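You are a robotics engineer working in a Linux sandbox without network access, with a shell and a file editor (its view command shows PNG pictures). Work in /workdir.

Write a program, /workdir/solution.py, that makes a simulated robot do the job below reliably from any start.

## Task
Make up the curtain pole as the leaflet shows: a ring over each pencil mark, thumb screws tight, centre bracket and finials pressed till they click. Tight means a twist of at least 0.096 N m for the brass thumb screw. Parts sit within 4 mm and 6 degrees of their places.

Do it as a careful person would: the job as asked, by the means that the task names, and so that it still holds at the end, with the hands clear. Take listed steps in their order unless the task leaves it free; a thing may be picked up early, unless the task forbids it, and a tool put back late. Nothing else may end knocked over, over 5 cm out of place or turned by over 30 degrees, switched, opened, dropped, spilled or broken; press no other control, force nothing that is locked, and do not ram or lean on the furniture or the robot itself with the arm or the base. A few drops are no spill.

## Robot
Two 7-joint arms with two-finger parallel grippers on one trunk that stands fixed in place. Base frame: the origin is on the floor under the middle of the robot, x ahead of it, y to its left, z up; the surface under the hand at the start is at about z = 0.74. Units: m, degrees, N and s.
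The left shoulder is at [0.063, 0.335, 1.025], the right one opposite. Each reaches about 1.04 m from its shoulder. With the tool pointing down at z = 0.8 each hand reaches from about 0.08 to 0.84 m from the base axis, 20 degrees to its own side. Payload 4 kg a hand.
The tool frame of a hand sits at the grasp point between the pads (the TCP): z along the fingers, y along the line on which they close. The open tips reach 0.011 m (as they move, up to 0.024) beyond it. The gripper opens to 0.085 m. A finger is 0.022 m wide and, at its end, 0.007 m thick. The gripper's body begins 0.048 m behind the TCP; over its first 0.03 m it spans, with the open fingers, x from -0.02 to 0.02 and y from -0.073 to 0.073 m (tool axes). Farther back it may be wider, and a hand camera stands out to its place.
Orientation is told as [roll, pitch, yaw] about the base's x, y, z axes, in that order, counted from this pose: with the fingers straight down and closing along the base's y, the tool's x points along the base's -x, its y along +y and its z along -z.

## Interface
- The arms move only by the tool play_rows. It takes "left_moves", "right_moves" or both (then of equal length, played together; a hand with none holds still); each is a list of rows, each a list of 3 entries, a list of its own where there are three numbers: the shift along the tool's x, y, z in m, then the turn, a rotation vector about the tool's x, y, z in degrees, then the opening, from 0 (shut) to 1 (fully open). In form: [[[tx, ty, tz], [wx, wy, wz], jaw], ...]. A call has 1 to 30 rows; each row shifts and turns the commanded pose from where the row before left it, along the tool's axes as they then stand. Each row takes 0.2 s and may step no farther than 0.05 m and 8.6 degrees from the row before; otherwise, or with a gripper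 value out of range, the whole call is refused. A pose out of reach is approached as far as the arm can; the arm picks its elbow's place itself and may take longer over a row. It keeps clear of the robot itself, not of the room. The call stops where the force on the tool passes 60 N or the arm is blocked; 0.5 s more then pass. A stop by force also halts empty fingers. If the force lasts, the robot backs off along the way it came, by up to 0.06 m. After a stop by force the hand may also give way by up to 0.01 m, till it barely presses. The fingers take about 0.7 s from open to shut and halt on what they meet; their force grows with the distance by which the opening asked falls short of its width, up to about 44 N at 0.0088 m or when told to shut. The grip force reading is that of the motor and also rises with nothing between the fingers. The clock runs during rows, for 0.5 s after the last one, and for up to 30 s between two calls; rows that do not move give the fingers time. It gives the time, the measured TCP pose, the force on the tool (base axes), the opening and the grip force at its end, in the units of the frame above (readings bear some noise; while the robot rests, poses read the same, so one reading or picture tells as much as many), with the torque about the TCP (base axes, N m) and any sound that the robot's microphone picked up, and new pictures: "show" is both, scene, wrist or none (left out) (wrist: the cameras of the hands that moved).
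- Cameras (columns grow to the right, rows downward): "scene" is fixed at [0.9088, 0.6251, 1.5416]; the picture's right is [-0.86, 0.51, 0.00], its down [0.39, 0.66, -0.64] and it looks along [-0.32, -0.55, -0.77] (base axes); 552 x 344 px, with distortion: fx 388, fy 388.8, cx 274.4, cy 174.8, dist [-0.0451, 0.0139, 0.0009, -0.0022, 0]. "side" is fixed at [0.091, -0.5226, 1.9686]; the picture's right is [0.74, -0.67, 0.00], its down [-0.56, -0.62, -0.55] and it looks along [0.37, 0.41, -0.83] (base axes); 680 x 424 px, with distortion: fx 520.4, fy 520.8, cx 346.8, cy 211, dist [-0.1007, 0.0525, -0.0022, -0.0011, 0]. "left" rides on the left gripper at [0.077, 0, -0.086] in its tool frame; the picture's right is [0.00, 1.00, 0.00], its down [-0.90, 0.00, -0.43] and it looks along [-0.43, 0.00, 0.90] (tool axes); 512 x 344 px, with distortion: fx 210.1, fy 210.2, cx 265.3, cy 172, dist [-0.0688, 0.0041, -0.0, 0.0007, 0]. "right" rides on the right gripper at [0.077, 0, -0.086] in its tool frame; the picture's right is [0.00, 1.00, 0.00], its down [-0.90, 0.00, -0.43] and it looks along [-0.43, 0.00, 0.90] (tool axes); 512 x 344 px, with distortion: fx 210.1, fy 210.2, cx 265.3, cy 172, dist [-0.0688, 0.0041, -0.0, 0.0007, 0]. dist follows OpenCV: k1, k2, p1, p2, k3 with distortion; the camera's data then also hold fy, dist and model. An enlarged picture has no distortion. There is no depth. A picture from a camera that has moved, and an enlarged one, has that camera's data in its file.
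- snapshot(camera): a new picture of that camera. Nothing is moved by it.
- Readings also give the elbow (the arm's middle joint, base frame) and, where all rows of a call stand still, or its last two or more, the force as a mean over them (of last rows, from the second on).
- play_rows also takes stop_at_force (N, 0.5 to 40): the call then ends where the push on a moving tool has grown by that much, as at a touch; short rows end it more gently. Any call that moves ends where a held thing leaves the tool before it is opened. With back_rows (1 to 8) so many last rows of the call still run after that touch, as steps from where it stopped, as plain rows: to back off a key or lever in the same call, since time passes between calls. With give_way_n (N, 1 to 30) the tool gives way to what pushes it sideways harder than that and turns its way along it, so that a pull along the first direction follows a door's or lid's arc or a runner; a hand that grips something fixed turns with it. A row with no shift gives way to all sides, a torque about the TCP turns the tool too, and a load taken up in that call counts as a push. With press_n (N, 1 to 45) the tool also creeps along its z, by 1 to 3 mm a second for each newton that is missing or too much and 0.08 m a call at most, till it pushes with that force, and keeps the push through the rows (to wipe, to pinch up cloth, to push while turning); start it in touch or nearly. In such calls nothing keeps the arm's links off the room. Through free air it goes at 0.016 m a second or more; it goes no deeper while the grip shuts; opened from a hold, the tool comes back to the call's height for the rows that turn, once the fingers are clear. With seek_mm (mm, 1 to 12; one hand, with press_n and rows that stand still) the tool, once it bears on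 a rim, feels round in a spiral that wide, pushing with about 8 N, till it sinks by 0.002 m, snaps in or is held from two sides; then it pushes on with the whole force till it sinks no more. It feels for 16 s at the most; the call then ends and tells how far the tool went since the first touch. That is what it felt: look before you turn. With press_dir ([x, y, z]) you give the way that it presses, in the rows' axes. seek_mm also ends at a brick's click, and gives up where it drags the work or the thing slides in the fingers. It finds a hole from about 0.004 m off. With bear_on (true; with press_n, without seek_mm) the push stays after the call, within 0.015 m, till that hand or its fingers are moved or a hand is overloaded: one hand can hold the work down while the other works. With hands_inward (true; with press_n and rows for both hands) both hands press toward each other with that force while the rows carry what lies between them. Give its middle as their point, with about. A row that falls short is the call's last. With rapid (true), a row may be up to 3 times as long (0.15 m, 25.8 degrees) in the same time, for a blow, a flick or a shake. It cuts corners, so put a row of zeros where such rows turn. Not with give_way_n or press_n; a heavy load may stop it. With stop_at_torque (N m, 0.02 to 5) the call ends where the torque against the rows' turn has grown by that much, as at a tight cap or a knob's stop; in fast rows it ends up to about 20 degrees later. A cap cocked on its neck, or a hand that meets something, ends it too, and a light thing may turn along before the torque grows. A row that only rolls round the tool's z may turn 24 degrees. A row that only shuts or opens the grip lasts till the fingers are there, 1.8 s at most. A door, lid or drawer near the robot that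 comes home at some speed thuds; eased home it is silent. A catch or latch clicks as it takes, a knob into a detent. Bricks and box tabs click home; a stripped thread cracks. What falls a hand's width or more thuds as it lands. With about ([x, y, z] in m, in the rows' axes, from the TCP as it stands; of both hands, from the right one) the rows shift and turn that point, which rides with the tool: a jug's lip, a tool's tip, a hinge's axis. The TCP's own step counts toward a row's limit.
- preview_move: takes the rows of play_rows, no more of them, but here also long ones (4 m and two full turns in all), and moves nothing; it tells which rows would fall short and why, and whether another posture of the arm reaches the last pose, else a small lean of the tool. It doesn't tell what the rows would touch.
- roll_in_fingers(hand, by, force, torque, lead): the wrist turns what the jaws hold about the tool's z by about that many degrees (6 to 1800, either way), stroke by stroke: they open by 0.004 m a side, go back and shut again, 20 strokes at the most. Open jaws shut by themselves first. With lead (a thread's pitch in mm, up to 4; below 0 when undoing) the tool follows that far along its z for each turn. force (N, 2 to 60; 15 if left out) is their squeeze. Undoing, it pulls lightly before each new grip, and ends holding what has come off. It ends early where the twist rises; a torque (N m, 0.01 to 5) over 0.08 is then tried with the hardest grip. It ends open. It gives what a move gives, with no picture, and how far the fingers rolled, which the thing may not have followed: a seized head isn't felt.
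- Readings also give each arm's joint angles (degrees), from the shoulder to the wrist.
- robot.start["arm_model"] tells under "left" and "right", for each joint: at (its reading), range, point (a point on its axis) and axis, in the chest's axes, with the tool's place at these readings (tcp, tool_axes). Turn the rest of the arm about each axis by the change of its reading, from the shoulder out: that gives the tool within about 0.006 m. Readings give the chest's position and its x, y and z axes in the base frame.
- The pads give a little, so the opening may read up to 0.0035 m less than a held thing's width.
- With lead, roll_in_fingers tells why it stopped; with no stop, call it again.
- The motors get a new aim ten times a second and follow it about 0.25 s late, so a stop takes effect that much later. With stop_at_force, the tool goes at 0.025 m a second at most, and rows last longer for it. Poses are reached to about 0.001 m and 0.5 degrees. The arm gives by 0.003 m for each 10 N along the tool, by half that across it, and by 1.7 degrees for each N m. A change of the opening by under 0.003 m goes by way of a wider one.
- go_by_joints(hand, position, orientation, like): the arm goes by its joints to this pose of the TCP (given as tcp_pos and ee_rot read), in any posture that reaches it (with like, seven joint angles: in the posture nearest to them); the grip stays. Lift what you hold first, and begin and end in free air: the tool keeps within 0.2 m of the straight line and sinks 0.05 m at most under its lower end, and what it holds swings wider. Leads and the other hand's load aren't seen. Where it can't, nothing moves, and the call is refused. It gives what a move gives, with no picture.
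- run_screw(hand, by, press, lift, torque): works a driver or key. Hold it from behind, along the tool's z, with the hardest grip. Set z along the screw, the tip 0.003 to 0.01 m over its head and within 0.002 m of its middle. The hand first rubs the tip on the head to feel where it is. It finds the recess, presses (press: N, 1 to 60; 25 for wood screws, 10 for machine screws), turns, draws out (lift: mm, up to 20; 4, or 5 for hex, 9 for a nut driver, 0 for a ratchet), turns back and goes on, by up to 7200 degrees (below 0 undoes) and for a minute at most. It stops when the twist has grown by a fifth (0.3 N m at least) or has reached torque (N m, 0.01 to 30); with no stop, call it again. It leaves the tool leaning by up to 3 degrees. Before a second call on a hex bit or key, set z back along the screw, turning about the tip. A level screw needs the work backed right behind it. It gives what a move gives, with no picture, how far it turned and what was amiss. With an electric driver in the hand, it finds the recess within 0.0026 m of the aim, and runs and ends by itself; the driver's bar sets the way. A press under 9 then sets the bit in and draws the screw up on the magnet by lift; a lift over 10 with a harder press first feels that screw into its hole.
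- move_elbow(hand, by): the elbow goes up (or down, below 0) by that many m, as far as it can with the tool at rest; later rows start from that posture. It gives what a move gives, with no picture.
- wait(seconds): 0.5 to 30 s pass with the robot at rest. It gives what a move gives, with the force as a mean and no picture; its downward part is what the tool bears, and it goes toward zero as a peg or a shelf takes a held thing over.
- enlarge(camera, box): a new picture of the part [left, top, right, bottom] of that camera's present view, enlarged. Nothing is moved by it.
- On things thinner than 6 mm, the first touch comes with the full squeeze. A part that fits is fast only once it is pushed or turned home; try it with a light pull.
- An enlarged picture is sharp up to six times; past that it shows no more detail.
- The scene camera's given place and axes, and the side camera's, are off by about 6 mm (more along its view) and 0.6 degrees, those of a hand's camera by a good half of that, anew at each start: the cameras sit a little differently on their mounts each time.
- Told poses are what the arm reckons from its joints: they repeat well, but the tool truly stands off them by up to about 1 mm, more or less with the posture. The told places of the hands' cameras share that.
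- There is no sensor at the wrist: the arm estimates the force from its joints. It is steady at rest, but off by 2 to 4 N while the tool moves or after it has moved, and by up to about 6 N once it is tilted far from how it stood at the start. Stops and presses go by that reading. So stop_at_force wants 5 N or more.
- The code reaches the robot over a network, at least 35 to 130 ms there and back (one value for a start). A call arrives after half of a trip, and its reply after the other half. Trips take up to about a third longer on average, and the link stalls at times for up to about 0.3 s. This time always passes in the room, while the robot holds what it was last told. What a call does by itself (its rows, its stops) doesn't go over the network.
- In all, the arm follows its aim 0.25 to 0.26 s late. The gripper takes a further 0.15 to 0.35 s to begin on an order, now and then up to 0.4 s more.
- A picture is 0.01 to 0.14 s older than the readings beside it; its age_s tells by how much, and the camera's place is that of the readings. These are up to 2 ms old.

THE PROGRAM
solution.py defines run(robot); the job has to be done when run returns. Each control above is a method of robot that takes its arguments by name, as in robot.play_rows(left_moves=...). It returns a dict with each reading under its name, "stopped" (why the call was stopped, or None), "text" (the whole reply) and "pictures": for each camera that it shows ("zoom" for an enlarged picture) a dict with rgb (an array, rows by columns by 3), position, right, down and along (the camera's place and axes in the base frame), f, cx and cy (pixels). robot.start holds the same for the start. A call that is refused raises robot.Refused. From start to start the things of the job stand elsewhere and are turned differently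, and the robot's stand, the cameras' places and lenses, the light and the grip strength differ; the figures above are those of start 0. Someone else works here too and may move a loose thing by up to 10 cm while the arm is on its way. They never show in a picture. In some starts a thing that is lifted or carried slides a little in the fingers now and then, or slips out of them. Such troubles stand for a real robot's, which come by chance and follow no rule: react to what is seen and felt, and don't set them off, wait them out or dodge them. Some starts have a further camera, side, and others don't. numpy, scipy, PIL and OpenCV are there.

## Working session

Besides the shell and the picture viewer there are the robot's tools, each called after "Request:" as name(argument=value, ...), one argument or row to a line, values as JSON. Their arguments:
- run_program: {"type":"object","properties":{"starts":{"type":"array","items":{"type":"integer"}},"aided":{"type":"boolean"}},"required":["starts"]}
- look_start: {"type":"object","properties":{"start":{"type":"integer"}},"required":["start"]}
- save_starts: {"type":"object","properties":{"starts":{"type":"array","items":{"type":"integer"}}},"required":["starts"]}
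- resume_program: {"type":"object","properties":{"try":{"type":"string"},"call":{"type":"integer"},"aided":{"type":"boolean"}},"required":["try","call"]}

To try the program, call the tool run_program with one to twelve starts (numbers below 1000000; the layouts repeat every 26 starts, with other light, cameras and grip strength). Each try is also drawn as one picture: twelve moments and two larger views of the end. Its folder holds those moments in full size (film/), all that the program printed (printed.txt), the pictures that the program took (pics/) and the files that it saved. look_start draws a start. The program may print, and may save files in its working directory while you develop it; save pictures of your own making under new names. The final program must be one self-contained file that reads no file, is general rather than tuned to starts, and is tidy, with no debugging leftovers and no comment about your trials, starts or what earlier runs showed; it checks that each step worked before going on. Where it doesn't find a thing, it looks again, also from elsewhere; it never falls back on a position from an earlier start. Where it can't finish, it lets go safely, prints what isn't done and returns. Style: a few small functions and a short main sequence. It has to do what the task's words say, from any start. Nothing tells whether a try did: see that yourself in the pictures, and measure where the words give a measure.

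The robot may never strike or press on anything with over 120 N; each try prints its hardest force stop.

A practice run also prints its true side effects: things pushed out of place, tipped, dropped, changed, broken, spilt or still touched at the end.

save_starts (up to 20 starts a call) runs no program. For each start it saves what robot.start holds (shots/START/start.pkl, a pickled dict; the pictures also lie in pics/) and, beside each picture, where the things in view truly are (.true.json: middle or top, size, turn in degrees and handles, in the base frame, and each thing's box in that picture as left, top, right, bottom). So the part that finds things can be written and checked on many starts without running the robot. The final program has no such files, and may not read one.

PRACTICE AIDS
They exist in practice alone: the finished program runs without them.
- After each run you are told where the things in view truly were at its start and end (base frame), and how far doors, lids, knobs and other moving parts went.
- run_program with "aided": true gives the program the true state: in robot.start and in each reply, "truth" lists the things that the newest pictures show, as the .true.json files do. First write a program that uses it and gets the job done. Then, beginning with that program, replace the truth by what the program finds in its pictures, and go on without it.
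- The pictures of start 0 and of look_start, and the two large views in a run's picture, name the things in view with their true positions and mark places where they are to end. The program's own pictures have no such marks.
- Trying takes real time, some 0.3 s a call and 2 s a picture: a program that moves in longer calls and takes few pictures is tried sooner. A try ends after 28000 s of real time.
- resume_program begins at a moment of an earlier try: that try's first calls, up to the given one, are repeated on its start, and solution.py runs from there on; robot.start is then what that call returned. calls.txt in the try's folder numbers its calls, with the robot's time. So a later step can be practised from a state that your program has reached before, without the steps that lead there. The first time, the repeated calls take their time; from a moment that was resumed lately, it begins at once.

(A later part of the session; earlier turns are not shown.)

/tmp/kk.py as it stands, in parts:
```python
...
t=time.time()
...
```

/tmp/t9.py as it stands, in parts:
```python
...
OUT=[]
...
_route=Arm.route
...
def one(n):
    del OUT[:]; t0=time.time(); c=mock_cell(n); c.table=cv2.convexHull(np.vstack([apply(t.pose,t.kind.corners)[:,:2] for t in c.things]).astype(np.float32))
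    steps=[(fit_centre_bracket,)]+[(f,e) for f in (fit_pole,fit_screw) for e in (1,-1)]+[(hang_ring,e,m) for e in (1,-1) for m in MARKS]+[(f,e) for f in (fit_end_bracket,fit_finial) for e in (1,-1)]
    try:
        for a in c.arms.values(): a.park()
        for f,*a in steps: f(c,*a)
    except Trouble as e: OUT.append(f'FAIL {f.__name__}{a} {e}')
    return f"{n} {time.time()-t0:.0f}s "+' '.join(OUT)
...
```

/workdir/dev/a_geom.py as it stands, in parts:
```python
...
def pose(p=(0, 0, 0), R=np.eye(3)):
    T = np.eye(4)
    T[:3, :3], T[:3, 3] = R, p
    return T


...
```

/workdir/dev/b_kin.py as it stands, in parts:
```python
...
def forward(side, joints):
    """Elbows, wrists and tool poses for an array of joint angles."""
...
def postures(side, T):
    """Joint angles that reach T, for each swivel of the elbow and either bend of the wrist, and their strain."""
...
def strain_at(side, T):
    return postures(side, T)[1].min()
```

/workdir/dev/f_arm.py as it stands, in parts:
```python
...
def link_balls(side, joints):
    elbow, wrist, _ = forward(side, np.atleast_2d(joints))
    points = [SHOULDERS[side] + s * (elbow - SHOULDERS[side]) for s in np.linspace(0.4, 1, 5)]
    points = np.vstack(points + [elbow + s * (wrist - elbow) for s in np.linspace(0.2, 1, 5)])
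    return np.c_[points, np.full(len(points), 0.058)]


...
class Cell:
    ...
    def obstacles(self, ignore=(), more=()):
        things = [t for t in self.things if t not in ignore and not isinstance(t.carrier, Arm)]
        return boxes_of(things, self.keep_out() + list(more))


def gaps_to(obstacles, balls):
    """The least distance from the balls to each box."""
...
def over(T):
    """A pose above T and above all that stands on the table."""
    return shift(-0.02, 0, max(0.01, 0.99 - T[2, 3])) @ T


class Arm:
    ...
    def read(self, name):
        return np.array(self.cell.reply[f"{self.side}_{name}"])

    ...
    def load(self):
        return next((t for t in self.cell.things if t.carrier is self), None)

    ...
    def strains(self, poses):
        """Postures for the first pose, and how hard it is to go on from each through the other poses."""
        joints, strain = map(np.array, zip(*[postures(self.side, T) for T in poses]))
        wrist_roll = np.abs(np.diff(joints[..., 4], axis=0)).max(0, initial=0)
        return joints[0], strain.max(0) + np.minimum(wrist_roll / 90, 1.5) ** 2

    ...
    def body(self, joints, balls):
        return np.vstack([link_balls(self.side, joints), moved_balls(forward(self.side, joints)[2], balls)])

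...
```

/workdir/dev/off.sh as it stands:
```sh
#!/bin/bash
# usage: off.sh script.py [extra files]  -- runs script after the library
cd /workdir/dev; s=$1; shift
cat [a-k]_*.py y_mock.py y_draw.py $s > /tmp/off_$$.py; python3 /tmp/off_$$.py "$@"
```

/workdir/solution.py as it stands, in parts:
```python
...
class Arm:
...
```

```bash
cd /workdir/dev; cat y_mock.py y_draw.py z_dev.py v.py truth.py m_survey.py
```

```text
import sys,pickle,types,time
sys.path.insert(0,'/workdir/dev')
from truth import truth as true_things, start as start_of
np.set_printoptions(precision=4,suppress=True,linewidth=170)
class Mock:
    class Refused(Exception): pass
    def __init__(s,n):
        s.start=start_of(n); s.r={k:v for k,v in s.start.items() if k!='pictures'}; s.T={}; s.trace=[]
    def _set(s,h,T,q):
        s.r[h+'_tcp_pos']=T[:3,3].tolist(); s.r[h+'_ee_rot']=Rotation.from_matrix(T[:3,:3]@TOOL_DOWN).as_euler('xyz',degrees=True).tolist(); s.r[h+'_joint angles']=list(q)
    def _get(s,h): return pose(s.r[h+'_tcp_pos'],Rotation.from_euler('xyz',s.r[h+'_ee_rot'],degrees=True).as_matrix()@TOOL_DOWN)
    def go_by_joints(s,hand,position,orientation,like):
        T=pose(position,Rotation.from_euler('xyz',orientation,degrees=True).as_matrix()@TOOL_DOWN); s._set(hand,T,like); s.trace.append((hand,np.round(position,2).tolist(),np.round(like).astype(int).tolist()))
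        return dict(s.r,stopped=None,text='')
    def play_rows(s,left_moves=None,right_moves=None,**k):
        for h,rows in (('left',left_moves),('right',right_moves)):
            if not rows: continue
            T=s._get(h); q=np.array(s.r[h+'_joint angles'])
            for t,w,j in rows:
                T=T@twist(np.r_[t,np.radians(w)]); J,st=postures(h,T); c=np.abs(J-q).max(1)+np.where(np.isinf(st),30,st); q=J[c.argmin()]
            s._set(h,T,q); s.r[h+'_finger_gap']=rows[-1][2]*0.085
        return dict(s.r,stopped=None,text='')
KINDS={'oak batten':BATTEN,'centre bracket':CENTRE,'end bracket':END,'half pole':POLE,'brass thumb screw':SCREW,'brass ball finial':FINIAL,'brass curtain ring':RING}
def from_truth(tt):
    things=[]
    for t in tt:
        k=KINDS.get(t['name']); x,y,z=t['centre']
        if k is None: continue
        if k is BATTEN: T=standing(x,y,TABLE,(t['yaw']+180)%180-90)
        elif k is POLE: T=standing(x,y,TABLE+IN_CRADLE,(t['yaw']+90)%180-90)
        elif k is RING: T=standing(x,y,TABLE+IN_RACK,(t['yaw']+180)%180-90)
        elif k is SCREW and t['tilt']>150: T=standing(x,y,TABLE+0.022)@turn(X,180)
        else: T=standing(x,y,TABLE,t['yaw']+90)
        things.append(Thing(k,T))
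    poles=sorted([t for t in things if t.kind is POLE],key=lambda t:t.pose[0,3]); rings=[t for t in things if t.kind is RING]
    if len(poles)==2:
        T=poles[0].pose.copy(); T[:3,3]=(poles[0].pose[:3,3]+poles[1].pose[:3,3])/2; T[2,3]=TABLE; things.append(Thing(CRADLE,T))
        poles[0].pose=poles[0].pose@shift(y=-0.108); poles[1].pose=poles[1].pose@turn(Z,180)@shift(y=-0.108)
    if len(rings)==6:
        T=rings[0].pose.copy(); T[:3,3]=np.mean([r.pose[:3,3] for r in rings],0); T[2,3]=TABLE; things.append(Thing(RACK,T))
    return things
def mock_cell(n):
    cell=Cell(Mock(n)); cell.things=from_truth(true_things(n)); cell.batten=next(t for t in cell.things if t.kind is BATTEN)
    cell.front=0.5; ys=[t.pose[1,3] for t in cell.things]; cell.left=max(0.42,max(ys)+0.04); cell.right=min(-0.54,min(ys)-0.04)
    return cell
def why(cell,thing,tools,opening):
    ts=[t for t in cell.things if t is not thing]; ob=cell.obstacles([thing])
    names=[t.kind.name for t in ts for _ in t.kind.room]+['table','left','right','rear','rear']
    g=gaps_to(ob,moved_balls(along_path(tools),hand_balls(opening))); o=np.argsort(g)[:3]
    return [(names[k],round(g[k]*1000,1)) for k in o]
def fake(): return types.SimpleNamespace(camera=CAMERA_AS_TOLD.copy(),gap=0.085)
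def load(f,arm=None):
    d=pickle.load(open(f,'rb'))
    if d['rgb'].ndim<3: d['rgb']=cv2.imdecode(d['rgb'],1)
    if arm is None:
        arm=fake(); arm.camera=d.get('camera',arm.camera)
    arm.gap=d.get('gap',0.085); p=Picture(d,arm); p.name=f.split('/')[-1]; p.d=d; return p
def draw(p,items=(),scale=1,blind=False,gamma=0.7,dot=8):
    im=cv2.resize((255*(p.rgb/255)**gamma).astype('u1'),None,fx=scale,fy=scale,interpolation=cv2.INTER_CUBIC)
    if blind:
        cs,_=cv2.findContours(p.blind,cv2.RETR_LIST,cv2.CHAIN_APPROX_NONE); cv2.drawContours(im,[(c*scale).astype(int) for c in cs],-1,(0,128,255),1)
    for layers,T in items:
        pts,n,c=outline(p,layers,T,6.0)
        for u in p.pixels(apply(p.view@T,pts)): cv2.circle(im,tuple(np.round(((u+0.5)*scale-0.5)*16).astype(int)),dot,(0,255,0),-1,cv2.LINE_AA,4)
    cv2.putText(im,getattr(p,'name',''),(4,14),0,0.5,(255,0,255),1)
    return im
def sheet(ims,cols=2,out='/workdir/pics/m.png'):
    h=max(i.shape[0] for i in ims);w=max(i.shape[1] for i in ims)
    M=np.zeros((h*((len(ims)+cols-1)//cols),w*cols,3),'u1')
    for k,i in enumerate(ims): M[k//cols*h:k//cols*h+i.shape[0],k%cols*w:k%cols*w+i.shape[1]]=i
    cv2.imwrite(out,M[...,::-1])
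K={v.name:v for v in list(globals().values()) if isinstance(v,Kind)}
def cell_at(run,n):
    """mock cell in the state of a saved picture"""
    import re
    p=load(f'/workdir/runs/{run}/p{int(n):04d}.pkl'); d=p.d; c=mock_cell(int(re.findall(r'start(\d+)',run)[0])%26)
    c.things=[Thing(K[k],T) for k,T,_ in d['things']]; c.batten=next((t for t in c.things if t.kind is BATTEN),None)
    a=c.arms[d['side']]; c.robot._set(a.side,d['T'],d['q']); c.robot._set(a.other.side,d['other_T'],d['other_q']); c.robot.r[a.side+'_finger_gap']=d['gap']; c.reply.update(c.robot.r)
    for x in c.arms.values(): x.aim=x.pose
    a.camera=d['camera']; a.opening=d['gap']; p.arm=a; c.__dict__.update(d.get('bounds',{}))
    for t,(k,T,cc) in zip(c.things,d['things']):
        if cc=='batten': t.ride(c.batten)
        elif cc=='hand': t.ride(min(c.arms.values(),key=lambda x:apart(x.pose,T)[0]))
    return c,a,p
# ---- development aids
import pickle, sys, time, traceback, base64, zlib, builtins
np.set_printoptions(precision=4, suppress=True, linewidth=190)
LOG = open('log.txt', 'w', buffering=1)
def log(*a): builtins.print(*a, file=LOG)
class Dev: torque = False; quiet = False; calls = 0; pics = 0; tag = ''; cell = None; t0 = time.time()
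_call = Cell.call
def _logged(self, control, **k):
    Dev.cell = self
    try: r = _call(self, control, **k); Dev.calls += 1
    except self.robot.Refused as e:
        log('  REFUSED', control, k.get('hand'), np.round(k.get('position', 0), 3), np.round(k.get('orientation', 0)), np.round(k.get('like', 0)), 'from', self.reply.get(str(k.get('hand')) + '_joint angles'), e); raise
    if control not in ('enlarge', 'snapshot'):
        h = k.get('hand') or ('left' if 'left_moves' in k else 'right')
        extra = {a: b for a, b in r.items() if a not in KNOWN and 'allow' not in a and 'mean' not in a and 'still' not in a}
        opts = {a: np.round(b, 2).tolist() if not isinstance(b, (bool, str)) else b for a, b in k.items() if 'moves' not in a and a not in ('hand', 'position', 'orientation', 'like')}
        c = lambda v: str(v).replace(',', '')
        opts.pop('press_dir', 0)
        log(f"  #{Dev.calls} {r.get('time_s')} {control[:2]} {h[0]}{len(k.get(h + '_moves', []))} {opts or ''}", c(r.get(h + '_tcp_pos')), c(r.get(h + '_ee_rot')), 'F', c(r.get(h + '_mean force', r.get(h + '_wrist_force'))), 'M' + c(r.get(h + '_ft_torque')) if Dev.torque else '', 'g', r.get(h + '_finger_gap'), r.get(h + '_grip_force'),
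            np.round(r.get(h + '_joint angles')).astype(int).tolist() if control[:2] == 'go' else '', r['stopped'] or '', extra or '')
    return r
Cell.call = _logged
KNOWN = {'stopped', 'text', 'time_s', 'pictures', 'truth', 'chest position', 'chest axes'} | {f'{h}_{n}' for h in ('left', 'right') for n in ('tcp_pos', 'ee_rot', 'wrist_force', 'ft_torque', 'finger_gap', 'grip_force', 'joint angles', 'elbow')}
_pinit = Picture.__init__
def _pic(self, data, arm):
    _pinit(self, data, arm); Dev.pics += 1
    self.name = f'p{Dev.calls + 0:04d}'
    things = [(t.kind.name, t.pose, 'hand' if isinstance(t.carrier, Arm) else 'batten' if t.carrier else None) for t in arm.cell.things]
    d = dict(data, side=arm.side, gap=arm.gap, camera=arm.camera, things=things, T=arm.pose, q=arm.read('joint angles'), other_q=arm.other.read('joint angles'), other_T=arm.other.pose, bounds=dict(front=arm.cell.front, left=arm.cell.left, right=arm.cell.right), truth=arm.cell.reply.get('truth'))
    d['rgb'] = cv2.imencode('.png', data['rgb'])[1]
    pickle.dump(d, open(self.name + '.pkl', 'wb'))
Picture.__init__ = _pic
_fit = fit
FITS = []
def fit(pictures, thing, spread, reach, frame=None):
    r = _fit(pictures, thing, spread, reach, frame)
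    F = thing.pose if frame is None else frame
    D = inv(F) @ r[0] @ inv(thing.pose) @ F
    if not Dev.quiet:
        log(f"    fit {thing.kind.name} {[p.name for p in pictures][:2]} d={np.round(D[:3, 3] * 1000, 2)} r={np.round(rotvec(D), 2)} q={r[1]:.2f} n={r[2]} at {r[0][:3, 3]}")
        FITS.append(([p.name for p in pictures], thing.kind.name, thing.pose, r[0]))
    return r
def scene(cell, name, P=None, size=0.15, cam='scene'):
    lens = cell.robot.start['pictures'].get(cam) or START_LENS[cam]
    c = np.array([lens['right'], lens['down'], lens['along']]) @ (np.array(P) - lens['position']); u = np.array([lens['cx'], lens['cy']]) + lens['f'] * c[:2] / c[2]; w = size / c[2] * lens['f'] / 2
    H, W = lens['rgb'].shape[:2]
    r = cell.call('enlarge', camera=cam, box=[int(max(0, u[0] - 1.6 * w)), int(max(0, u[1] - w)), int(min(W, u[0] + 1.6 * w)), int(min(H, u[1] + w))])
    cv2.imwrite(name + '.png', r['pictures']['zoom']['rgb'][..., ::-1])
def truth(cell, *names):
    r = cell.call('snapshot', camera='side'); t = r.get('truth') or []
    log('TRUTH', [(x['name'], x['centre'], x['yaw'], x['tilt']) for x in t if any(n in x['name'] for n in names)])
def save_state(cell, name):
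    ix = {id(t): i for i, t in enumerate(cell.things)}
    st = dict(things=[(t.kind.name, t.local, t.carrier.side if isinstance(t.carrier, Arm) else ix.get(id(t.carrier))) for t in cell.things],
              arms={s: {k: v for k, v in a.__dict__.items() if k != 'cell'} for s, a in cell.arms.items()},
              cell={k: v for k, v in cell.__dict__.items() if k not in ('robot', 'reply', 'arms', 'things', 'batten')}, calls=Dev.calls,
              lens={c: {k: (v if k != 'rgb' else np.zeros(v.shape[:2] + (0,))) for k, v in p.items()} for c, p in cell.robot.start['pictures'].items()})
    pickle.dump(st, open(f'state_{name}.pkl', 'wb')); log('STATE', name, 'call', Dev.calls, 'time', cell.reply['time_s'], 'real', round(time.time() - Dev.t0))
def load_state(robot, text):
    st = pickle.loads(zlib.decompress(base64.b64decode(text)))
    robot.start['pictures'] = st['lens']
    cell = Cell(robot); K = {v.name: v for v in globals().values() if isinstance(v, Kind)}
    cell.things = [Thing(K[n], T) for n, T, c in st['things']]
    for t, (n, T, c) in zip(cell.things, st['things']): t.carrier = cell.arms[c] if isinstance(c, str) else None if c is None else cell.things[c]
    cell.batten = next(t for t in cell.things if t.kind is BATTEN)
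    for s, a in st['arms'].items(): cell.arms[s].__dict__.update(a)
    cell.__dict__.update(st['cell']); Dev.calls = st['calls']
    return cell
def guarded(body):
    def run(robot):
        try: body(robot)
        except Exception: log(traceback.format_exc()); builtins.print(traceback.format_exc()[-200:])
        pickle.dump(FITS, open('fits.pkl', 'wb')); log('END real', round(time.time() - Dev.t0), 'calls', Dev.calls, 'pics', Dev.pics)
    return run
KINDS={'oak batten':BATTEN,'centre bracket':CENTRE,'end bracket':END,'half pole':POLE,'brass thumb screw':SCREW,'brass ball finial':FINIAL,'brass curtain ring':RING}
def from_truth(tt):
    things=[]
    for t in tt:
        k=KINDS.get(t['name']); x,y,z=t['centre']
        if k is None: continue
        if k is BATTEN: T=standing(x,y,TABLE,(t['yaw']+180)%180-90)
        elif k is POLE: T=standing(x,y,TABLE+IN_CRADLE,(t['yaw']+90)%180-90)
        elif k is RING: T=standing(x,y,TABLE+IN_RACK,(t['yaw']+180)%180-90)
        elif k is SCREW and t['tilt']>150: T=standing(x,y,TABLE+0.022)@turn(X,180)
        else: T=standing(x,y,TABLE,t['yaw']+90)
        things.append(Thing(k,T))
    poles=sorted([t for t in things if t.kind is POLE],key=lambda t:t.pose[0,3]); rings=[t for t in things if t.kind is RING]
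    if len(poles)==2:
        T=poles[0].pose.copy(); T[:3,3]=(poles[0].pose[:3,3]+poles[1].pose[:3,3])/2; T[2,3]=TABLE; things.append(Thing(CRADLE,T))
        poles[0].pose=poles[0].pose@shift(y=-0.108); poles[1].pose=poles[1].pose@turn(Z,180)@shift(y=-0.108)
    if len(rings)==6:
        T=rings[0].pose.copy(); T[:3,3]=np.mean([r.pose[:3,3] for r in rings],0); T[2,3]=TABLE; things.append(Thing(RACK,T))
    return things
def aided_things(cell):
    tt=[]
    for cam in ('scene','side','left','right'):
        if cam in cell.robot.start['pictures']:
            for t in cell.call('snapshot',camera=cam).get('truth') or []:
                if not any(o['name']==t['name'] and o['centre']==t['centre'] for o in tt): tt.append(t)
    cell.things=from_truth(tt); cell.batten=next(t for t in cell.things if t.kind is BATTEN)
    ys=[t.pose[1,3] for t in cell.things]; cell.left=max(0.42,max(ys)+0.04); cell.right=min(-0.54,min(ys)-0.04)
    log([t.kind.name for t in cell.things])
def where(cell,thing):
    T=inv(cell.batten.pose)@thing.pose; log('    AT',thing.kind.name,np.round(T[:3,3]*1000,1),'y',np.round(T[:3,1],3),'z',np.round(T[:3,2],3))
def tr(cell,*names,cam='scene'):
    t=cell.call('snapshot',camera=cam).get('truth')
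    if not t: return
    b=[x for x in t if 'batten' in x['name']][0]; B=standing(*b['centre'][:2],TABLE,(b['yaw']+180)%180-90)
    log('      TRUE batten',b['centre'],b['yaw'],[(x['name'][-6:],np.round(apply(inv(B),x['centre'])*1000,1).tolist(),round((x['yaw']-b['yaw']+90)%180-90,1),x['tilt']) for x in t if any(n in x['name'] for n in names) and x['centre'][2]>0.79],cell.clicked)
# usage: off.sh v.py rundir [names...]  draws fits on pictures
import glob,os
run='/workdir/runs/'+sys.argv[1]; names=sys.argv[2:]
fits=pickle.load(open(run+'/fits.pkl','rb')) if os.path.exists(run+'/fits.pkl') else []
K={v.name:v for v in list(globals().values()) if isinstance(v,Kind)}
files=[f'{run}/p{int(n):04d}.pkl' for n in names] if names else sorted(glob.glob(run+'/p0*.pkl'))
ims=[]
for f in files:
    p=load(f); p.name=p.name[:-4]
    ims.append(draw(p,[(K[k].layers,T) for ps,k,T0,T in fits if p.name in ps]))
sc=float(os.environ.get('S',1))
if sc!=1: ims=[cv2.resize(i,None,fx=sc,fy=sc,interpolation=cv2.INTER_AREA) for i in ims]
sheet(ims,int(os.environ.get('C',3)),'/workdir/pics/m2.png')
import json,glob,pickle
def truth(s):
    out=[]
    for f in glob.glob(f'/workdir/shots/{s}/pics/*.true.json'):
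        for t in json.load(open(f))['things']:
            if not any(o['name']==t['name'] and o['centre']==t['centre'] for o in out): out.append(t)
    return sorted(out,key=lambda t:t['name'])
def start(s): return pickle.load(open(f'/workdir/shots/{s}/start.pkl','rb'))
def survey_pictures(arm):
    pictures=[]
    for y,heading,lean in ((0.33,0,38),(0.22,-45,52),(0.12,30,48)):
        arm.travel(viewpoint((0.58,y*arm.out,TABLE),heading*arm.out,lean,0.42))
        pictures+=[arm.picture(f) for f in ((0,20,280,208),(232,20,512,208))]
    return pictures
@guarded
def run(robot):
    cell=Cell(robot)
    log(robot.enlarge(camera='left',box=[0,0,100,100]).keys())
    for a in cell.arms.values(): a.park()
    for a in cell.arms.values():
        survey_pictures(a); a.park()
```

```bash
cd /workdir/dev; cat > /tmp/t10.py <<'EOF'
exec(open('/tmp/t9.py').read().split("if __name__")[0])
def diag(self,poses):
    ob=self.cell.obstacles(); now=self.read('joint angles'); goal=poses[0]
    print(' side',self.side,'load',self.load and self.load.kind.name,'now',np.round(now),'pos',self.pose[:3,3],'z',self.pose[:3,2],'goal',goal[:3,3],'z',goal[:3,2])
    joints,strain=self.strains(poses)
    ends=[joints[k] for k in np.argsort(strain+np.abs(joints-now).max(1)/100) if np.isfinite(strain[k]) and gaps_to(ob,link_balls(self.side,joints[k])).min()>0.005][:5]
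    print('  ends',[np.round(e).astype(int).tolist() for e in ends[:2]], 'strain over_here',strain_at(self.side,over(self.pose)),'over goal',strain_at(self.side,over(goal)))
    names=[t.kind.name for t in self.cell.things if not isinstance(t.carrier,Arm) for _ in t.kind.room]+['table','left','right','rear','other']
    def why(a,b):
        way=np.linspace(a,b,int(np.abs(b-a).max()/3)+3); track=forward(self.side,way)[2][:,:3,3]
        dev=np.linalg.norm(track-np.linspace(track[0],track[-1],len(way)),axis=1).max(); sink=track[[0,-1],2].min()-track[:,2].min()
        other=self.other; others=other.body(other.read("joint angles"),other.balls()[::3])
        def gaps(j):
            balls=self.body(j,self.balls()); big=balls[balls[:,3]>0.0075]
            return np.append(gaps_to(ob,balls),(np.linalg.norm(big[:,None,:3]-others[:,:3],axis=2)-big[:,None,3]-others[:,3]).min())
        g=gaps(way); lim=np.minimum(0.02,np.minimum(gaps(a),gaps(b))-0.002)
        return f'dev {dev:.2f} sink {sink:.2f} '+str([(names[k],round(g[k],3),round(lim[k],3)) for k in np.nonzero(g<=lim)[0]])
    if ends:
        e=ends[0]; print('  direct',why(now,e))
        c,h=postures(self.side,over(goal)); q=c[(h+np.abs(c-e).max(1)/30).argmin()]; print('  over goal',np.round(q),why(now,q),'|',why(q,e))
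cnt=[0]
def _r(self,p):
    l=_route(self,p)
    if l is None:
        OUT.append('noroute'); cnt[0]+=1
        if cnt[0]%4==1: diag(self,p)
    return l
Arm.route=_r
for n in sys.argv[1:]: cnt[0]=0; print(one(int(n)))
EOF
OMP_NUM_THREADS=1 timeout 500 ./off.sh /tmp/t10.py 1 2 3 4 5 6 11 12 2>&1 | cut -c1-330
```

```text
 side left load end bracket now [  24.   74.  -53.   74.  140.   42. -104.] pos [ 0.6781 -0.2659  0.8401] z [ 0.7143 -0.519  -0.4695] goal [0.7703 0.0987 0.8481] z [ 0.0154 -0.8828 -0.4695]
  ends [[-8, 80, -20, 32, -43, 77, 106], [-6, 79, -10, 32, -53, 80, 108]] strain over_here 0.006944444444444444 over goal 0.006944444444444444
  direct dev 0.28 sink 0.18 [('ring', np.float64(0.019), np.float64(0.02)), ('ring', np.float64(-0.006), np.float64(0.02)), ('ring', np.float64(-0.025), np.float64(0.02)), ('ring', np.float64(-0.005), np.float64(0.02)), ('ring', np.float64(-0.02), np.float64(0.02)), ('ring', np.float64(-0.021), np.float64(0.02)), ('ring', np.flo
  over goal [ -9.  66. -22.  38. -43.  80.  98.] dev 0.28 sink 0.11 [('ring', np.float64(0.019), np.float64(0.02)), ('ring', np.float64(-0.015), np.float64(0.02)), ('ring', np.float64(-0.006), np.float64(0.02)), ('ring', np.float64(0.001), np.float64(0.02)), ('ring', np.float64(-0.01), np.float64(0.02)), ('ring', np.float64(0.00
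1 7s ceR0:0 haL1:1 haR1:1 thR0:0 thR0:0 riR3:3 riL4:3 riL4:3 riR4:2 riR4:3 riR4:2 enL7:7 noroute noroute noroute noroute FAIL fit_end_bracket[1] the left arm has no clear way
 side right load ring now [ 65.  73. -10.  27.  52.  67. -80.] pos [0.5484 0.3308 0.8604] z [ 0.6687  0.0234 -0.7431] goal [ 0.7966 -0.3172  0.8806] z [ 0.6655  0.0699 -0.7431]
  ends [[-28, 55, -51, 87, 88, 29, -60], [-23, 51, -39, 87, 80, 21, -58]] strain over_here 1.4306887259794678 over goal 0.03186630596002693
  direct dev 0.14 sink 0.03 [('ring', np.float64(-0.006), np.float64(0.02)), ('ring', np.float64(0.009), np.float64(0.02)), ('ring', np.float64(-0.006), np.float64(0.02)), ('ring', np.float64(0.008), np.float64(0.02)), ('ring', np.float64(-0.007), np.float64(0.02)), ('ring', np.float64(0.009), np.float64(0.02)), ('ring', np.floa
  over goal [-32.  45. -58.  85.  68.  35. -42.] dev 0.13 sink 0.00 [('ring', np.float64(0.004), np.float64(0.02)), ('ring', np.float64(0.015), np.float64(0.02)), ('ring', np.float64(0.007), np.float64(0.02)), ('ring', np.float64(0.003), np.float64(0.02)), ('ring', np.float64(0.0), np.float64(0.02)), ('ring', np.float64(0.019), 
 side left load end bracket now [  60.   48.   59.  117. -164.   41.  130.] pos [0.7037 0.1387 0.9975] z [ 0.9258 -0.1612 -0.342 ] goal [0.7653 0.1727 0.844 ] z [ 0.9345  0.0982 -0.342 ]
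  ends [[-3, 68, -43, 104, 149, 74, -136], [3, 64, -33, 104, 147, 70, -144]] strain over_here 1.0179593837530119 over goal 0.34370850721060653
  direct dev 0.54 sink 0.13 [('pole cradle', np.float64(0.018), np.float64(0.02)), ('ring rack', np.float64(-0.011), np.float64(0.02)), ('ring rack', np.float64(-0.028), np.float64(0.02)), ('table', np.float64(-0.065), np.float64(0.02))]
  over goal [  -9.   51.  -55.  107.  134.   69. -124.] dev 0.53 sink 0.24 [('ring rack', np.float64(0.008), np.float64(0.02)), ('ring rack', np.float64(-0.007), np.float64(0.02)), ('table', np.float64(0.001), np.float64(0.02))] | dev 0.01 sink 0.00 []
2 6s ceR0:0 haL1:1 haR1:1 thR0:0 thR0:0 riL4:3 riL4:3 riL4:3 riR3:3 riR3:3 riR2:5 noroute enL1:3 noroute noroute noroute noroute FAIL fit_end_bracket[1] the left arm has no clear way
 side right load None now [ 29.  58.   0.  98. 135.  51. 108.] pos [ 0.7732 -0.1329  0.8561] z [ 0.9327 -0.1145 -0.342 ] goal [ 0.5789 -0.5888  0.8632] z [ 0.4624  0.4465 -0.766 ]
  ends [[-72, 57, -49, 84, 0, 47, 86], [-67, 53, -38, 84, -14, 48, 96]] strain over_here 0.11077216940633053 over goal 0.006944444444444444
  direct dev 0.23 sink 0.14 [('finial', np.float64(0.013), np.float64(0.02)), ('ring', np.float64(0.02), np.float64(0.02)), ('ring', np.float64(0.01), np.float64(0.02)), ('ring', np.float64(0.017), np.float64(0.02)), ('ring', np.float64(0.009), np.float64(0.02)), ('thumb screw', np.float64(0.019), np.float64(0.02)), ('thumb scre
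  over goal [-72.  43. -44.  79. -13.  62.  88.] dev 0.25 sink 0.05 [('ring', np.float64(0.019), np.float64(0.02)), ('ring', np.float64(0.019), np.float64(0.02)), ('ring', np.float64(0.011), np.float64(0.02)), ('ring', np.float64(0.016), np.float64(0.02)), ('ring', np.float64(0.008), np.float64(0.02)), ('thumb screw', np.float64
 side left load None now [  65.   59.  -11.   45. -113.  -71.  -70.] pos [ 0.5548 -0.275   0.995 ] z [ 0.8145  0.0428 -0.5786] goal [ 0.5274 -0.2719  0.8304] z [ 0.7032  0.0739 -0.7071]
  ends [[68, 68, 0, 48, 51, 61, 81], [72, 68, 11, 48, 40, 58, 85]] strain over_here 0.006944444444444444 over goal 0.006944444444444444
  direct dev 0.34 sink 0.03 [('other', np.float64(-0.036), np.float64(0.02))]
  over goal [70. 57. -0. 40. 45. 74. 94.] dev 0.36 sink 0.04 [('other', np.float64(-0.035), np.float64(0.02))] | dev 0.01 sink 0.00 []
3 10s ceR0:0 haL1:1 haR1:1 thR0:0 thR0:0 riR3:4 riR3:4 riL3:3 riR4:2 riR4:2 riR4:3 enL0:5 enR5:28>[0.76 0.06] noroute noroute enR0:5 fiL1:1 noroute noroute noroute noroute FAIL fit_finial[1] the left arm has no clear way
 side right load None now [ 51.  65.   0.  75. 110.  49. 130.] pos [0.7192 0.1334 0.8561] z [ 0.9391  0.0328 -0.342 ] goal [ 0.6163 -0.155   0.8195] z [ 0.4815  0.6627 -0.5736]
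  ends [[13, 53, 25, 114, -112, 65, 153], [21, 56, 37, 114, -114, 74, 149]] strain over_here 0.8414334612472514 over goal 0.06355981738094318
  direct dev 0.37 sink 0.12 [('finial', np.float64(-0.013), np.float64(0.015)), ('finial', np.float64(-0.011), np.float64(0.02)), ('end bracket', np.float64(-0.014), np.float64(0.02)), ('end bracket', np.float64(-0.01), np.float64(0.02)), ('end bracket', np.float64(-0.004), np.float64(0.02)), ('pole cradle', np.float64(0.01), np
  over goal [ -4.  26.   0. 113. -86.  44. 127.] dev 0.27 sink 0.08 [('finial', np.float64(-0.009), np.float64(0.02)), ('finial', np.float64(0.014), np.float64(0.02)), ('end bracket', np.float64(-0.006), np.float64(0.02)), ('end bracket', np.float64(-0.011), np.float64(0.02)), ('end bracket', np.float64(0.02), np.float64(0.02)),
4 7s ceL0:0 haL1:1 haR1:1 thL0:0 thL2:1 riL4:3 riL4:2 riL4:3 riR0:6 riL4:25>[0.6  0.25] riR3:3 riL4:25>[0.6  0.25] riR3:3 enL0:5 enR2:10 noroute noroute noroute noroute FAIL fit_end_bracket[-1] the right arm has no clear way
 side right load ring now [ 68.  75. -10.  33.  69.  64. -94.] pos [0.5492 0.3518 0.8633] z [ 0.8172  0.0571 -0.5736] goal [ 0.8039 -0.292   0.8835] z [ 0.7982  0.1843 -0.5736]
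  ends [[-35, 63, -59, 96, 133, 28, -89], [-38, 68, -68, 96, 129, 34, -78]] strain over_here 0.1825683963988275 over goal 0.2630787995974492
  direct dev 0.17 sink 0.06 [('ring', np.float64(-0.008), np.float64(0.02)), ('ring', np.float64(0.008), np.float64(0.02)), ('ring', np.float64(-0.007), np.float64(0.02)), ('ring', np.float64(-0.005), np.float64(0.02)), ('ring', np.float64(-0.007), np.float64(0.02)), ('ring', np.float64(0.014), np.float64(0.02)), ('ring', np.flo
  over goal [-36.  47. -58.  96. 107.  20. -74.] dev 0.16 sink 0.01 [('ring', np.float64(0.017), np.float64(0.02)), ('ring', np.float64(0.014), np.float64(0.02)), ('half pole', np.float64(0.011), np.float64(0.02)), ('half pole', np.float64(0.015), np.float64(0.02)), ('half pole', np.float64(0.014), np.float64(0.02)), ('rear', np
 side right load None now [-32.  26. -21. 113.  73. -20. -57.] pos [ 0.677  -0.3569  0.9975] z [ 0.7816  0.2593 -0.5673] goal [ 0.7136 -0.4105  0.8195] z [ 0.7745  0.2667 -0.5736]
  ends [[2, 58, 36, 107, -125, 63, 138], [-5, 54, 25, 107, -124, 55, 144]] strain over_here 0.13315641733436984 over goal 0.05486689578037019
  direct dev 0.25 sink 0.08 [('finial', np.float64(-0.017), np.float64(0.014)), ('finial', np.float64(-0.001), np.float64(0.02)), ('table', np.float64(-0.03), np.float64(0.02))]
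  over goal [ -9.  30.  19. 106. -97.  42. 120.] dev 0.18 sink 0.10 [] | dev 0.01 sink 0.00 []
5 23s ceR0:0 haL1:1 haR1:1 thL0:0 thL3:21>[0.62 0.08](14s) thR0:0 riL4:3 riL4:2 riL4:3 riR4:3 riR3:3 riR0:6 noroute enL1:3 enR2:10 noroute noroute noroute noroute FAIL fit_end_bracket[-1] the right arm has no clear way
 side left load end bracket now [ 17.  83. -50.  54. -38.  28. 108.] pos [ 0.6    -0.3264  0.836 ] z [-0.     -0.9397 -0.342 ] goal [0.7084 0.1315 0.844 ] z [ 0.9397 -0.     -0.342 ]
  ends [[-5, 72, -52, 113, 154, 84, -132], [0, 67, -43, 113, 151, 80, -140]] strain over_here 0.006944444444444444 over goal 0.5576292595134354
  direct dev 0.31 sink 0.21 [('batten', np.float64(0.007), np.float64(0.02)), ('pole cradle', np.float64(0.0), np.float64(0.02)), ('pole cradle', np.float64(0.0), np.float64(0.02)), ('ring rack', np.float64(-0.026), np.float64(0.02)), ('ring rack', np.float64(-0.036), np.float64(0.02)), ('table', np.float64(-0.103), np.float64(0
  over goal [ -11.   55.  -67.  116.  137.   79. -121.] dev 0.25 sink 0.10 [('pole cradle', np.float64(0.016), np.float64(0.02)), ('pole cradle', np.float64(0.016), np.float64(0.02)), ('ring rack', np.float64(-0.007), np.float64(0.02)), ('ring rack', np.float64(-0.018), np.float64(0.02)), ('table', np.float64(-0.032), np.float64
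6 9s ceR0:0 haL1:1 haR1:1 thR0:0 thL0:0 riL4:2 riL4:2 riL4:2 riR4:2 riR4:2 riR4:2 enR3:25>[ 0.6  -0.34] enL1:3 noroute noroute noroute noroute FAIL fit_end_bracket[1] the left arm has no clear way
 side left load end bracket now [ -13.   57.  -36.  124. -136.   36. -160.] pos [0.5216 0.0066 0.8378] z [ 0.3731 -0.8002 -0.4695] goal [0.69   0.214  0.8458] z [ 0.8567  0.2136 -0.4695]
  ends [[-4, 62, -47, 114, 134, 79, -139], [-9, 67, -56, 114, 137, 85, -132]] strain over_here 1.391743857373068 over goal 0.2724647041304033
  direct dev 0.44 sink 0.12 [('ring rack', np.float64(-0.008), np.float64(0.02)), ('ring rack', np.float64(-0.018), np.float64(0.02)), ('table', np.float64(-0.043), np.float64(0.02))]
  over goal [ -12.   45.  -62.  115.  117.   74. -124.] dev 0.41 sink 0.04 [] | dev 0.01 sink 0.00 []
11 8s ceR0:1 haL1:1 haR1:1 thR0:0 thR0:0 riL4:2 riL4:3 riL4:2 riR4:3 riR3:3 riR3:3 enL0:6 noroute noroute noroute noroute FAIL fit_end_bracket[1] the left arm has no clear way
 side right load end bracket now [-16.  77. -51.  79. -35.  38. 120.] pos [0.62   0.0464 0.836 ] z [-0.      0.9397 -0.342 ] goal [ 0.8351 -0.3881  0.844 ] z [ 0.9156  0.2114 -0.342 ]
  ends [[5, 66, 33, 93, -147, 61, 139], [11, 70, 43, 93, -149, 66, 131]] strain over_here 0.06989214392002945 over goal 0.6719542339226524
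  direct dev 0.16 sink 0.11 [('finial', np.float64(-0.051), np.float64(0.02)), ('finial', np.float64(-0.026), np.float64(0.02)), ('ring', np.float64(0.016), np.float64(0.02)), ('ring', np.float64(-0.009), np.float64(0.02)), ('ring', np.float64(0.006), np.float64(0.02)), ('ring', np.float64(-0.005), np.float64(0.02)), ('ring', np
  over goal [  10.   49.   41.   97. -133.   56.  126.] dev 0.18 sink 0.08 [('finial', np.float64(-0.005), np.float64(0.02)), ('ring', np.float64(0.002), np.float64(0.02)), ('ring', np.float64(0.006), np.float64(0.02)), ('ring', np.float64(0.003), np.float64(0.02)), ('ring', np.float64(0.01), np.float64(0.02)), ('ring', np.float
 side right load None now [ 15.  37. -16. 105. -91. -70.  45.] pos [ 0.6446 -0.3501  0.99  ] z [ 0.5907 -0.6875 -0.4224] goal [ 0.5575 -0.3549  0.8037] z [-0.3171 -0.8713 -0.3746]
  ends [[34, 79, 30, 55, 21, 94, -132], [30, 77, 20, 55, 29, 96, -137]] strain over_here 0.3537707337690009 over goal 1.0125741998176812
  direct dev 0.35 sink 0.14 [('ring', np.float64(-0.004), np.float64(0.02)), ('ring', np.float64(-0.004), np.float64(0.02)), ('ring', np.float64(0.011), np.float64(0.02)), ('ring', np.float64(-0.007), np.float64(0.02)), ('ring', np.float64(-0.006), np.float64(0.02)), ('ring', np.float64(-0.004), np.float64(0.02)), ('ring', np.fl
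  over goal [  42.   63.   46.   63.   20.   99. -116.] dev 0.34 sink 0.21 [('ring', np.float64(-0.005), np.float64(0.02)), ('ring', np.float64(0.007), np.float64(0.02)), ('ring', np.float64(0.005), np.float64(0.02)), ('ring', np.float64(-0.006), np.float64(0.02)), ('thumb screw', np.float64(-0.005), np.float64(0.02)), ('thumb s
12 15s ceR0:0 haL1:1 haR1:1 thR0:0 thR0:0 riR4:2 riR4:2 riR4:2 riR4:3 riR3:3 riR2:6 enR3:24>[ 0.64 -0.32] enL1:3 enR3:25>[0.62 0.06] enR1:4 noroute noroute fiL0:0 noroute fiR2:2 noroute noroute noroute noroute FAIL fit_finial[-1] the right arm has no clear way
```

```bash
cd /workdir; grep -h REFUSED runs/*/log.txt | cut -c1-420 | sort | uniq | head -20; grep -h " go " runs/027_start0/log.txt | head -8 | cut -c1-220; ls runs | tail -30
```

```text
  REFUSED go_by_joints left [ 0.703 -0.151  0.99 ] [ -0.  30. 178.] [ 37.  64. -43.  22.  61.  80. -51.] from [16.7, 28.8, 34.3, 125.7, 86.3, -21.3, -80.5] it found no way there; nothing moved
  REFUSED go_by_joints left [ 0.703 -0.151  0.99 ] [ -0.  30. 178.] [ 37.  64. -43.  22.  61.  80. -51.] from [51.6, 14.1, 74.0, 120.4, 134.7, -33.8, -126.2] it found no way there; nothing moved
  REFUSED go_by_joints left [ 0.703 -0.151  0.99 ] [ -0.  30. 178.] [ 37.  64. -43.  22.  61.  80. -51.] from [77.4, 16.2, 106.7, 119.8, 136.3, -44.4, -125.5] it found no way there; nothing moved
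  REFUSED go_by_joints left [ 0.703 -0.151  0.99 ] [ -0.  30. 178.] [ 39.  63. -32.  22.  51.  78. -50.] from [16.7, 28.8, 34.3, 125.7, 86.3, -21.3, -80.5] it found no way there; nothing moved
  REFUSED go_by_joints left [ 0.703 -0.151  0.99 ] [ -0.  30. 178.] [ 39.  63. -32.  22.  51.  78. -50.] from [51.6, 14.1, 74.0, 120.4, 134.7, -33.8, -126.2] it found no way there; nothing moved
  REFUSED go_by_joints left [ 0.703 -0.151  0.99 ] [ -0.  30. 178.] [ 39.  63. -32.  22.  51.  78. -50.] from [77.4, 16.2, 106.7, 119.8, 136.3, -44.4, -125.5] it found no way there; nothing moved
  REFUSED go_by_joints left [ 0.703 -0.151  0.99 ] [ -0.  30. 178.] [ 39.  63. -32.  22.  51.  78. -50.] from [83.9, 24.1, 125.1, 117.4, 133.8, -59.7, -120.3] it found no way there; nothing moved
  REFUSED go_by_joints left [ 0.703 -0.151  0.99 ] [ -0.  30. 178.] [ 41.  62. -21.  22.  41.  76. -48.] from [16.7, 28.8, 34.3, 125.7, 86.3, -21.3, -80.5] it found no way there; nothing moved
  REFUSED go_by_joints left [ 0.703 -0.151  0.99 ] [ -0.  30. 178.] [ 41.  62. -21.  22.  41.  76. -48.] from [51.6, 14.1, 74.0, 120.4, 134.7, -33.8, -126.2] it found no way there; nothing moved
  REFUSED go_by_joints left [ 0.703 -0.151  0.99 ] [ -0.  30. 178.] [ 41.  62. -21.  22.  41.  76. -48.] from [77.4, 16.2, 106.7, 119.8, 136.3, -44.4, -125.5] it found no way there; nothing moved
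  REFUSED go_by_joints left [ 0.703 -0.151  0.99 ] [ -0.  30. 178.] [ 41.  62. -21.  22.  41.  76. -48.] from [83.9, 24.1, 125.1, 117.4, 133.8, -59.7, -120.3] it found no way there; nothing moved
  REFUSED go_by_joints left [ 0.703 -0.151  0.99 ] [ -0.  30. 178.] [ 42.  62. -11.  22.  31.  75. -47.] from [16.7, 28.8, 34.3, 125.7, 86.3, -21.3, -80.5] it found no way there; nothing moved
  REFUSED go_by_joints left [ 0.703 -0.151  0.99 ] [ -0.  30. 178.] [ 42.  62. -11.  22.  31.  75. -47.] from [51.6, 14.1, 74.0, 120.4, 134.7, -33.8, -126.2] it found no way there; nothing moved
  REFUSED go_by_joints left [ 0.703 -0.151  0.99 ] [ -0.  30. 178.] [ 42.  62. -11.  22.  31.  75. -47.] from [77.4, 16.2, 106.7, 119.8, 136.3, -44.4, -125.5] it found no way there; nothing moved
  REFUSED go_by_joints left [ 0.703 -0.151  0.99 ] [ -0.  30. 178.] [ 42.  62. -11.  22.  31.  75. -47.] from [83.9, 24.1, 125.1, 117.4, 133.8, -59.7, -120.3] it found no way there; nothing moved
  REFUSED go_by_joints left [ 0.703 -0.151  0.99 ] [ -0.  30. 178.] [ 44.  62.   0.  22.  21.  74. -44.] from [16.7, 28.8, 34.3, 125.7, 86.3, -21.3, -80.5] it found no way there; nothing moved
  REFUSED go_by_joints left [ 0.703 -0.151  0.99 ] [ -0.  30. 178.] [ 44.  62.   0.  22.  21.  74. -44.] from [51.6, 14.1, 74.0, 120.4, 134.7, -33.8, -126.2] it found no way there; nothing moved
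  REFUSED go_by_joints left [ 0.703 -0.151  0.99 ] [ -0.  30. 178.] [ 44.  62.   0.  22.  21.  74. -44.] from [77.4, 16.2, 106.7, 119.8, 136.3, -44.4, -125.5] it found no way there; nothing moved
  REFUSED go_by_joints left [ 0.703 -0.151  0.99 ] [ -0.  30. 178.] [ 44.  62.   0.  22.  21.  74. -44.] from [83.9, 24.1, 125.1, 117.4, 133.8, -59.7, -120.3] it found no way there; nothing moved
  REFUSED go_by_joints left [ 0.703 -0.151  0.99 ] [ -0.  30. 178.] [ 46.  62.  11.  22.  10.  73. -42.] from [16.7, 28.8, 34.3, 125.7, 86.3, -21.3, -80.5] it found no way there; nothing moved
  #402 609.0 go l0  [0.5291 0.2748 0.8691] [-0.3 18.0 178.9] F [0.3 2.9 1.5]  g 0.0304 0.0 [-19, 30, -37, 115, 47, 30, -50]  
  #416 623.9 go l0  [0.754 0.3277 0.8823] [-0.2 18.0 178.5] F [-0.3 1.7 -0.5]  g 0.0047 40.4 [-6, 49, -13, 66, 13, 48, -7]  
  #429 637.5 go l0  [0.53 0.3091 0.8693] [0.1 18.0 179.3] F [2.1 2.6 0.7]  g 0.0129 0.0 [-24, 30, -36, 115, 43, 28, -42]  
  #444 653.0 go l0  [0.7578 0.328 0.8828] [0.1 18.2 178.4] F [-0.6 2.3 -0.3]  g 0.0047 40.7 [-11, 51, -24, 65, 24, 50, -13]  
  #456 664.6 go l0  [0.5301 0.3428 0.87] [-0.2 17.9 178.9] F [2.4 0.8 -2.5]  g 0.0129 0.0 [-30, 30, -38, 115, 42, 28, -36]  
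  #471 679.8 go l0  [0.7604 0.3281 0.8825] [-0.1 18.1 178.2] F [-0.4 2.1 -0.5]  g 0.0047 40.7 [-11, 51, -24, 64, 24, 51, -12]  
  #481 693.9 go l0  [0.5158 0.4449 0.8602] [0.0 30.2 178.9] F [1.7 0.2 -1.1]  g 0.0129 0.0 [-5, 26, 22, 128, -93, 21, 112]  
  #493 708.0 go l0  [0.5298 0.4466 0.9904] [0.8 29.9 179.7] F [1.1 1.9 -2.1]  g 0.0047 40.9 [10, 12, 37, 115, -38, 34, 54]  
004_start0
005_start0
006_start0
007_start0
008_start0
009_start0
009_start21
010_start0
010_start13
010_start20
010_start3
010_start6
010_start8
011_start0
012_start0
013_start0
014_start0
015_start0
016_start0
017_start0
018_start0
019_start0
020_start0
021_start0
022_start0
023_start0
024_start0
025_start0
026_start0
027_start0
```

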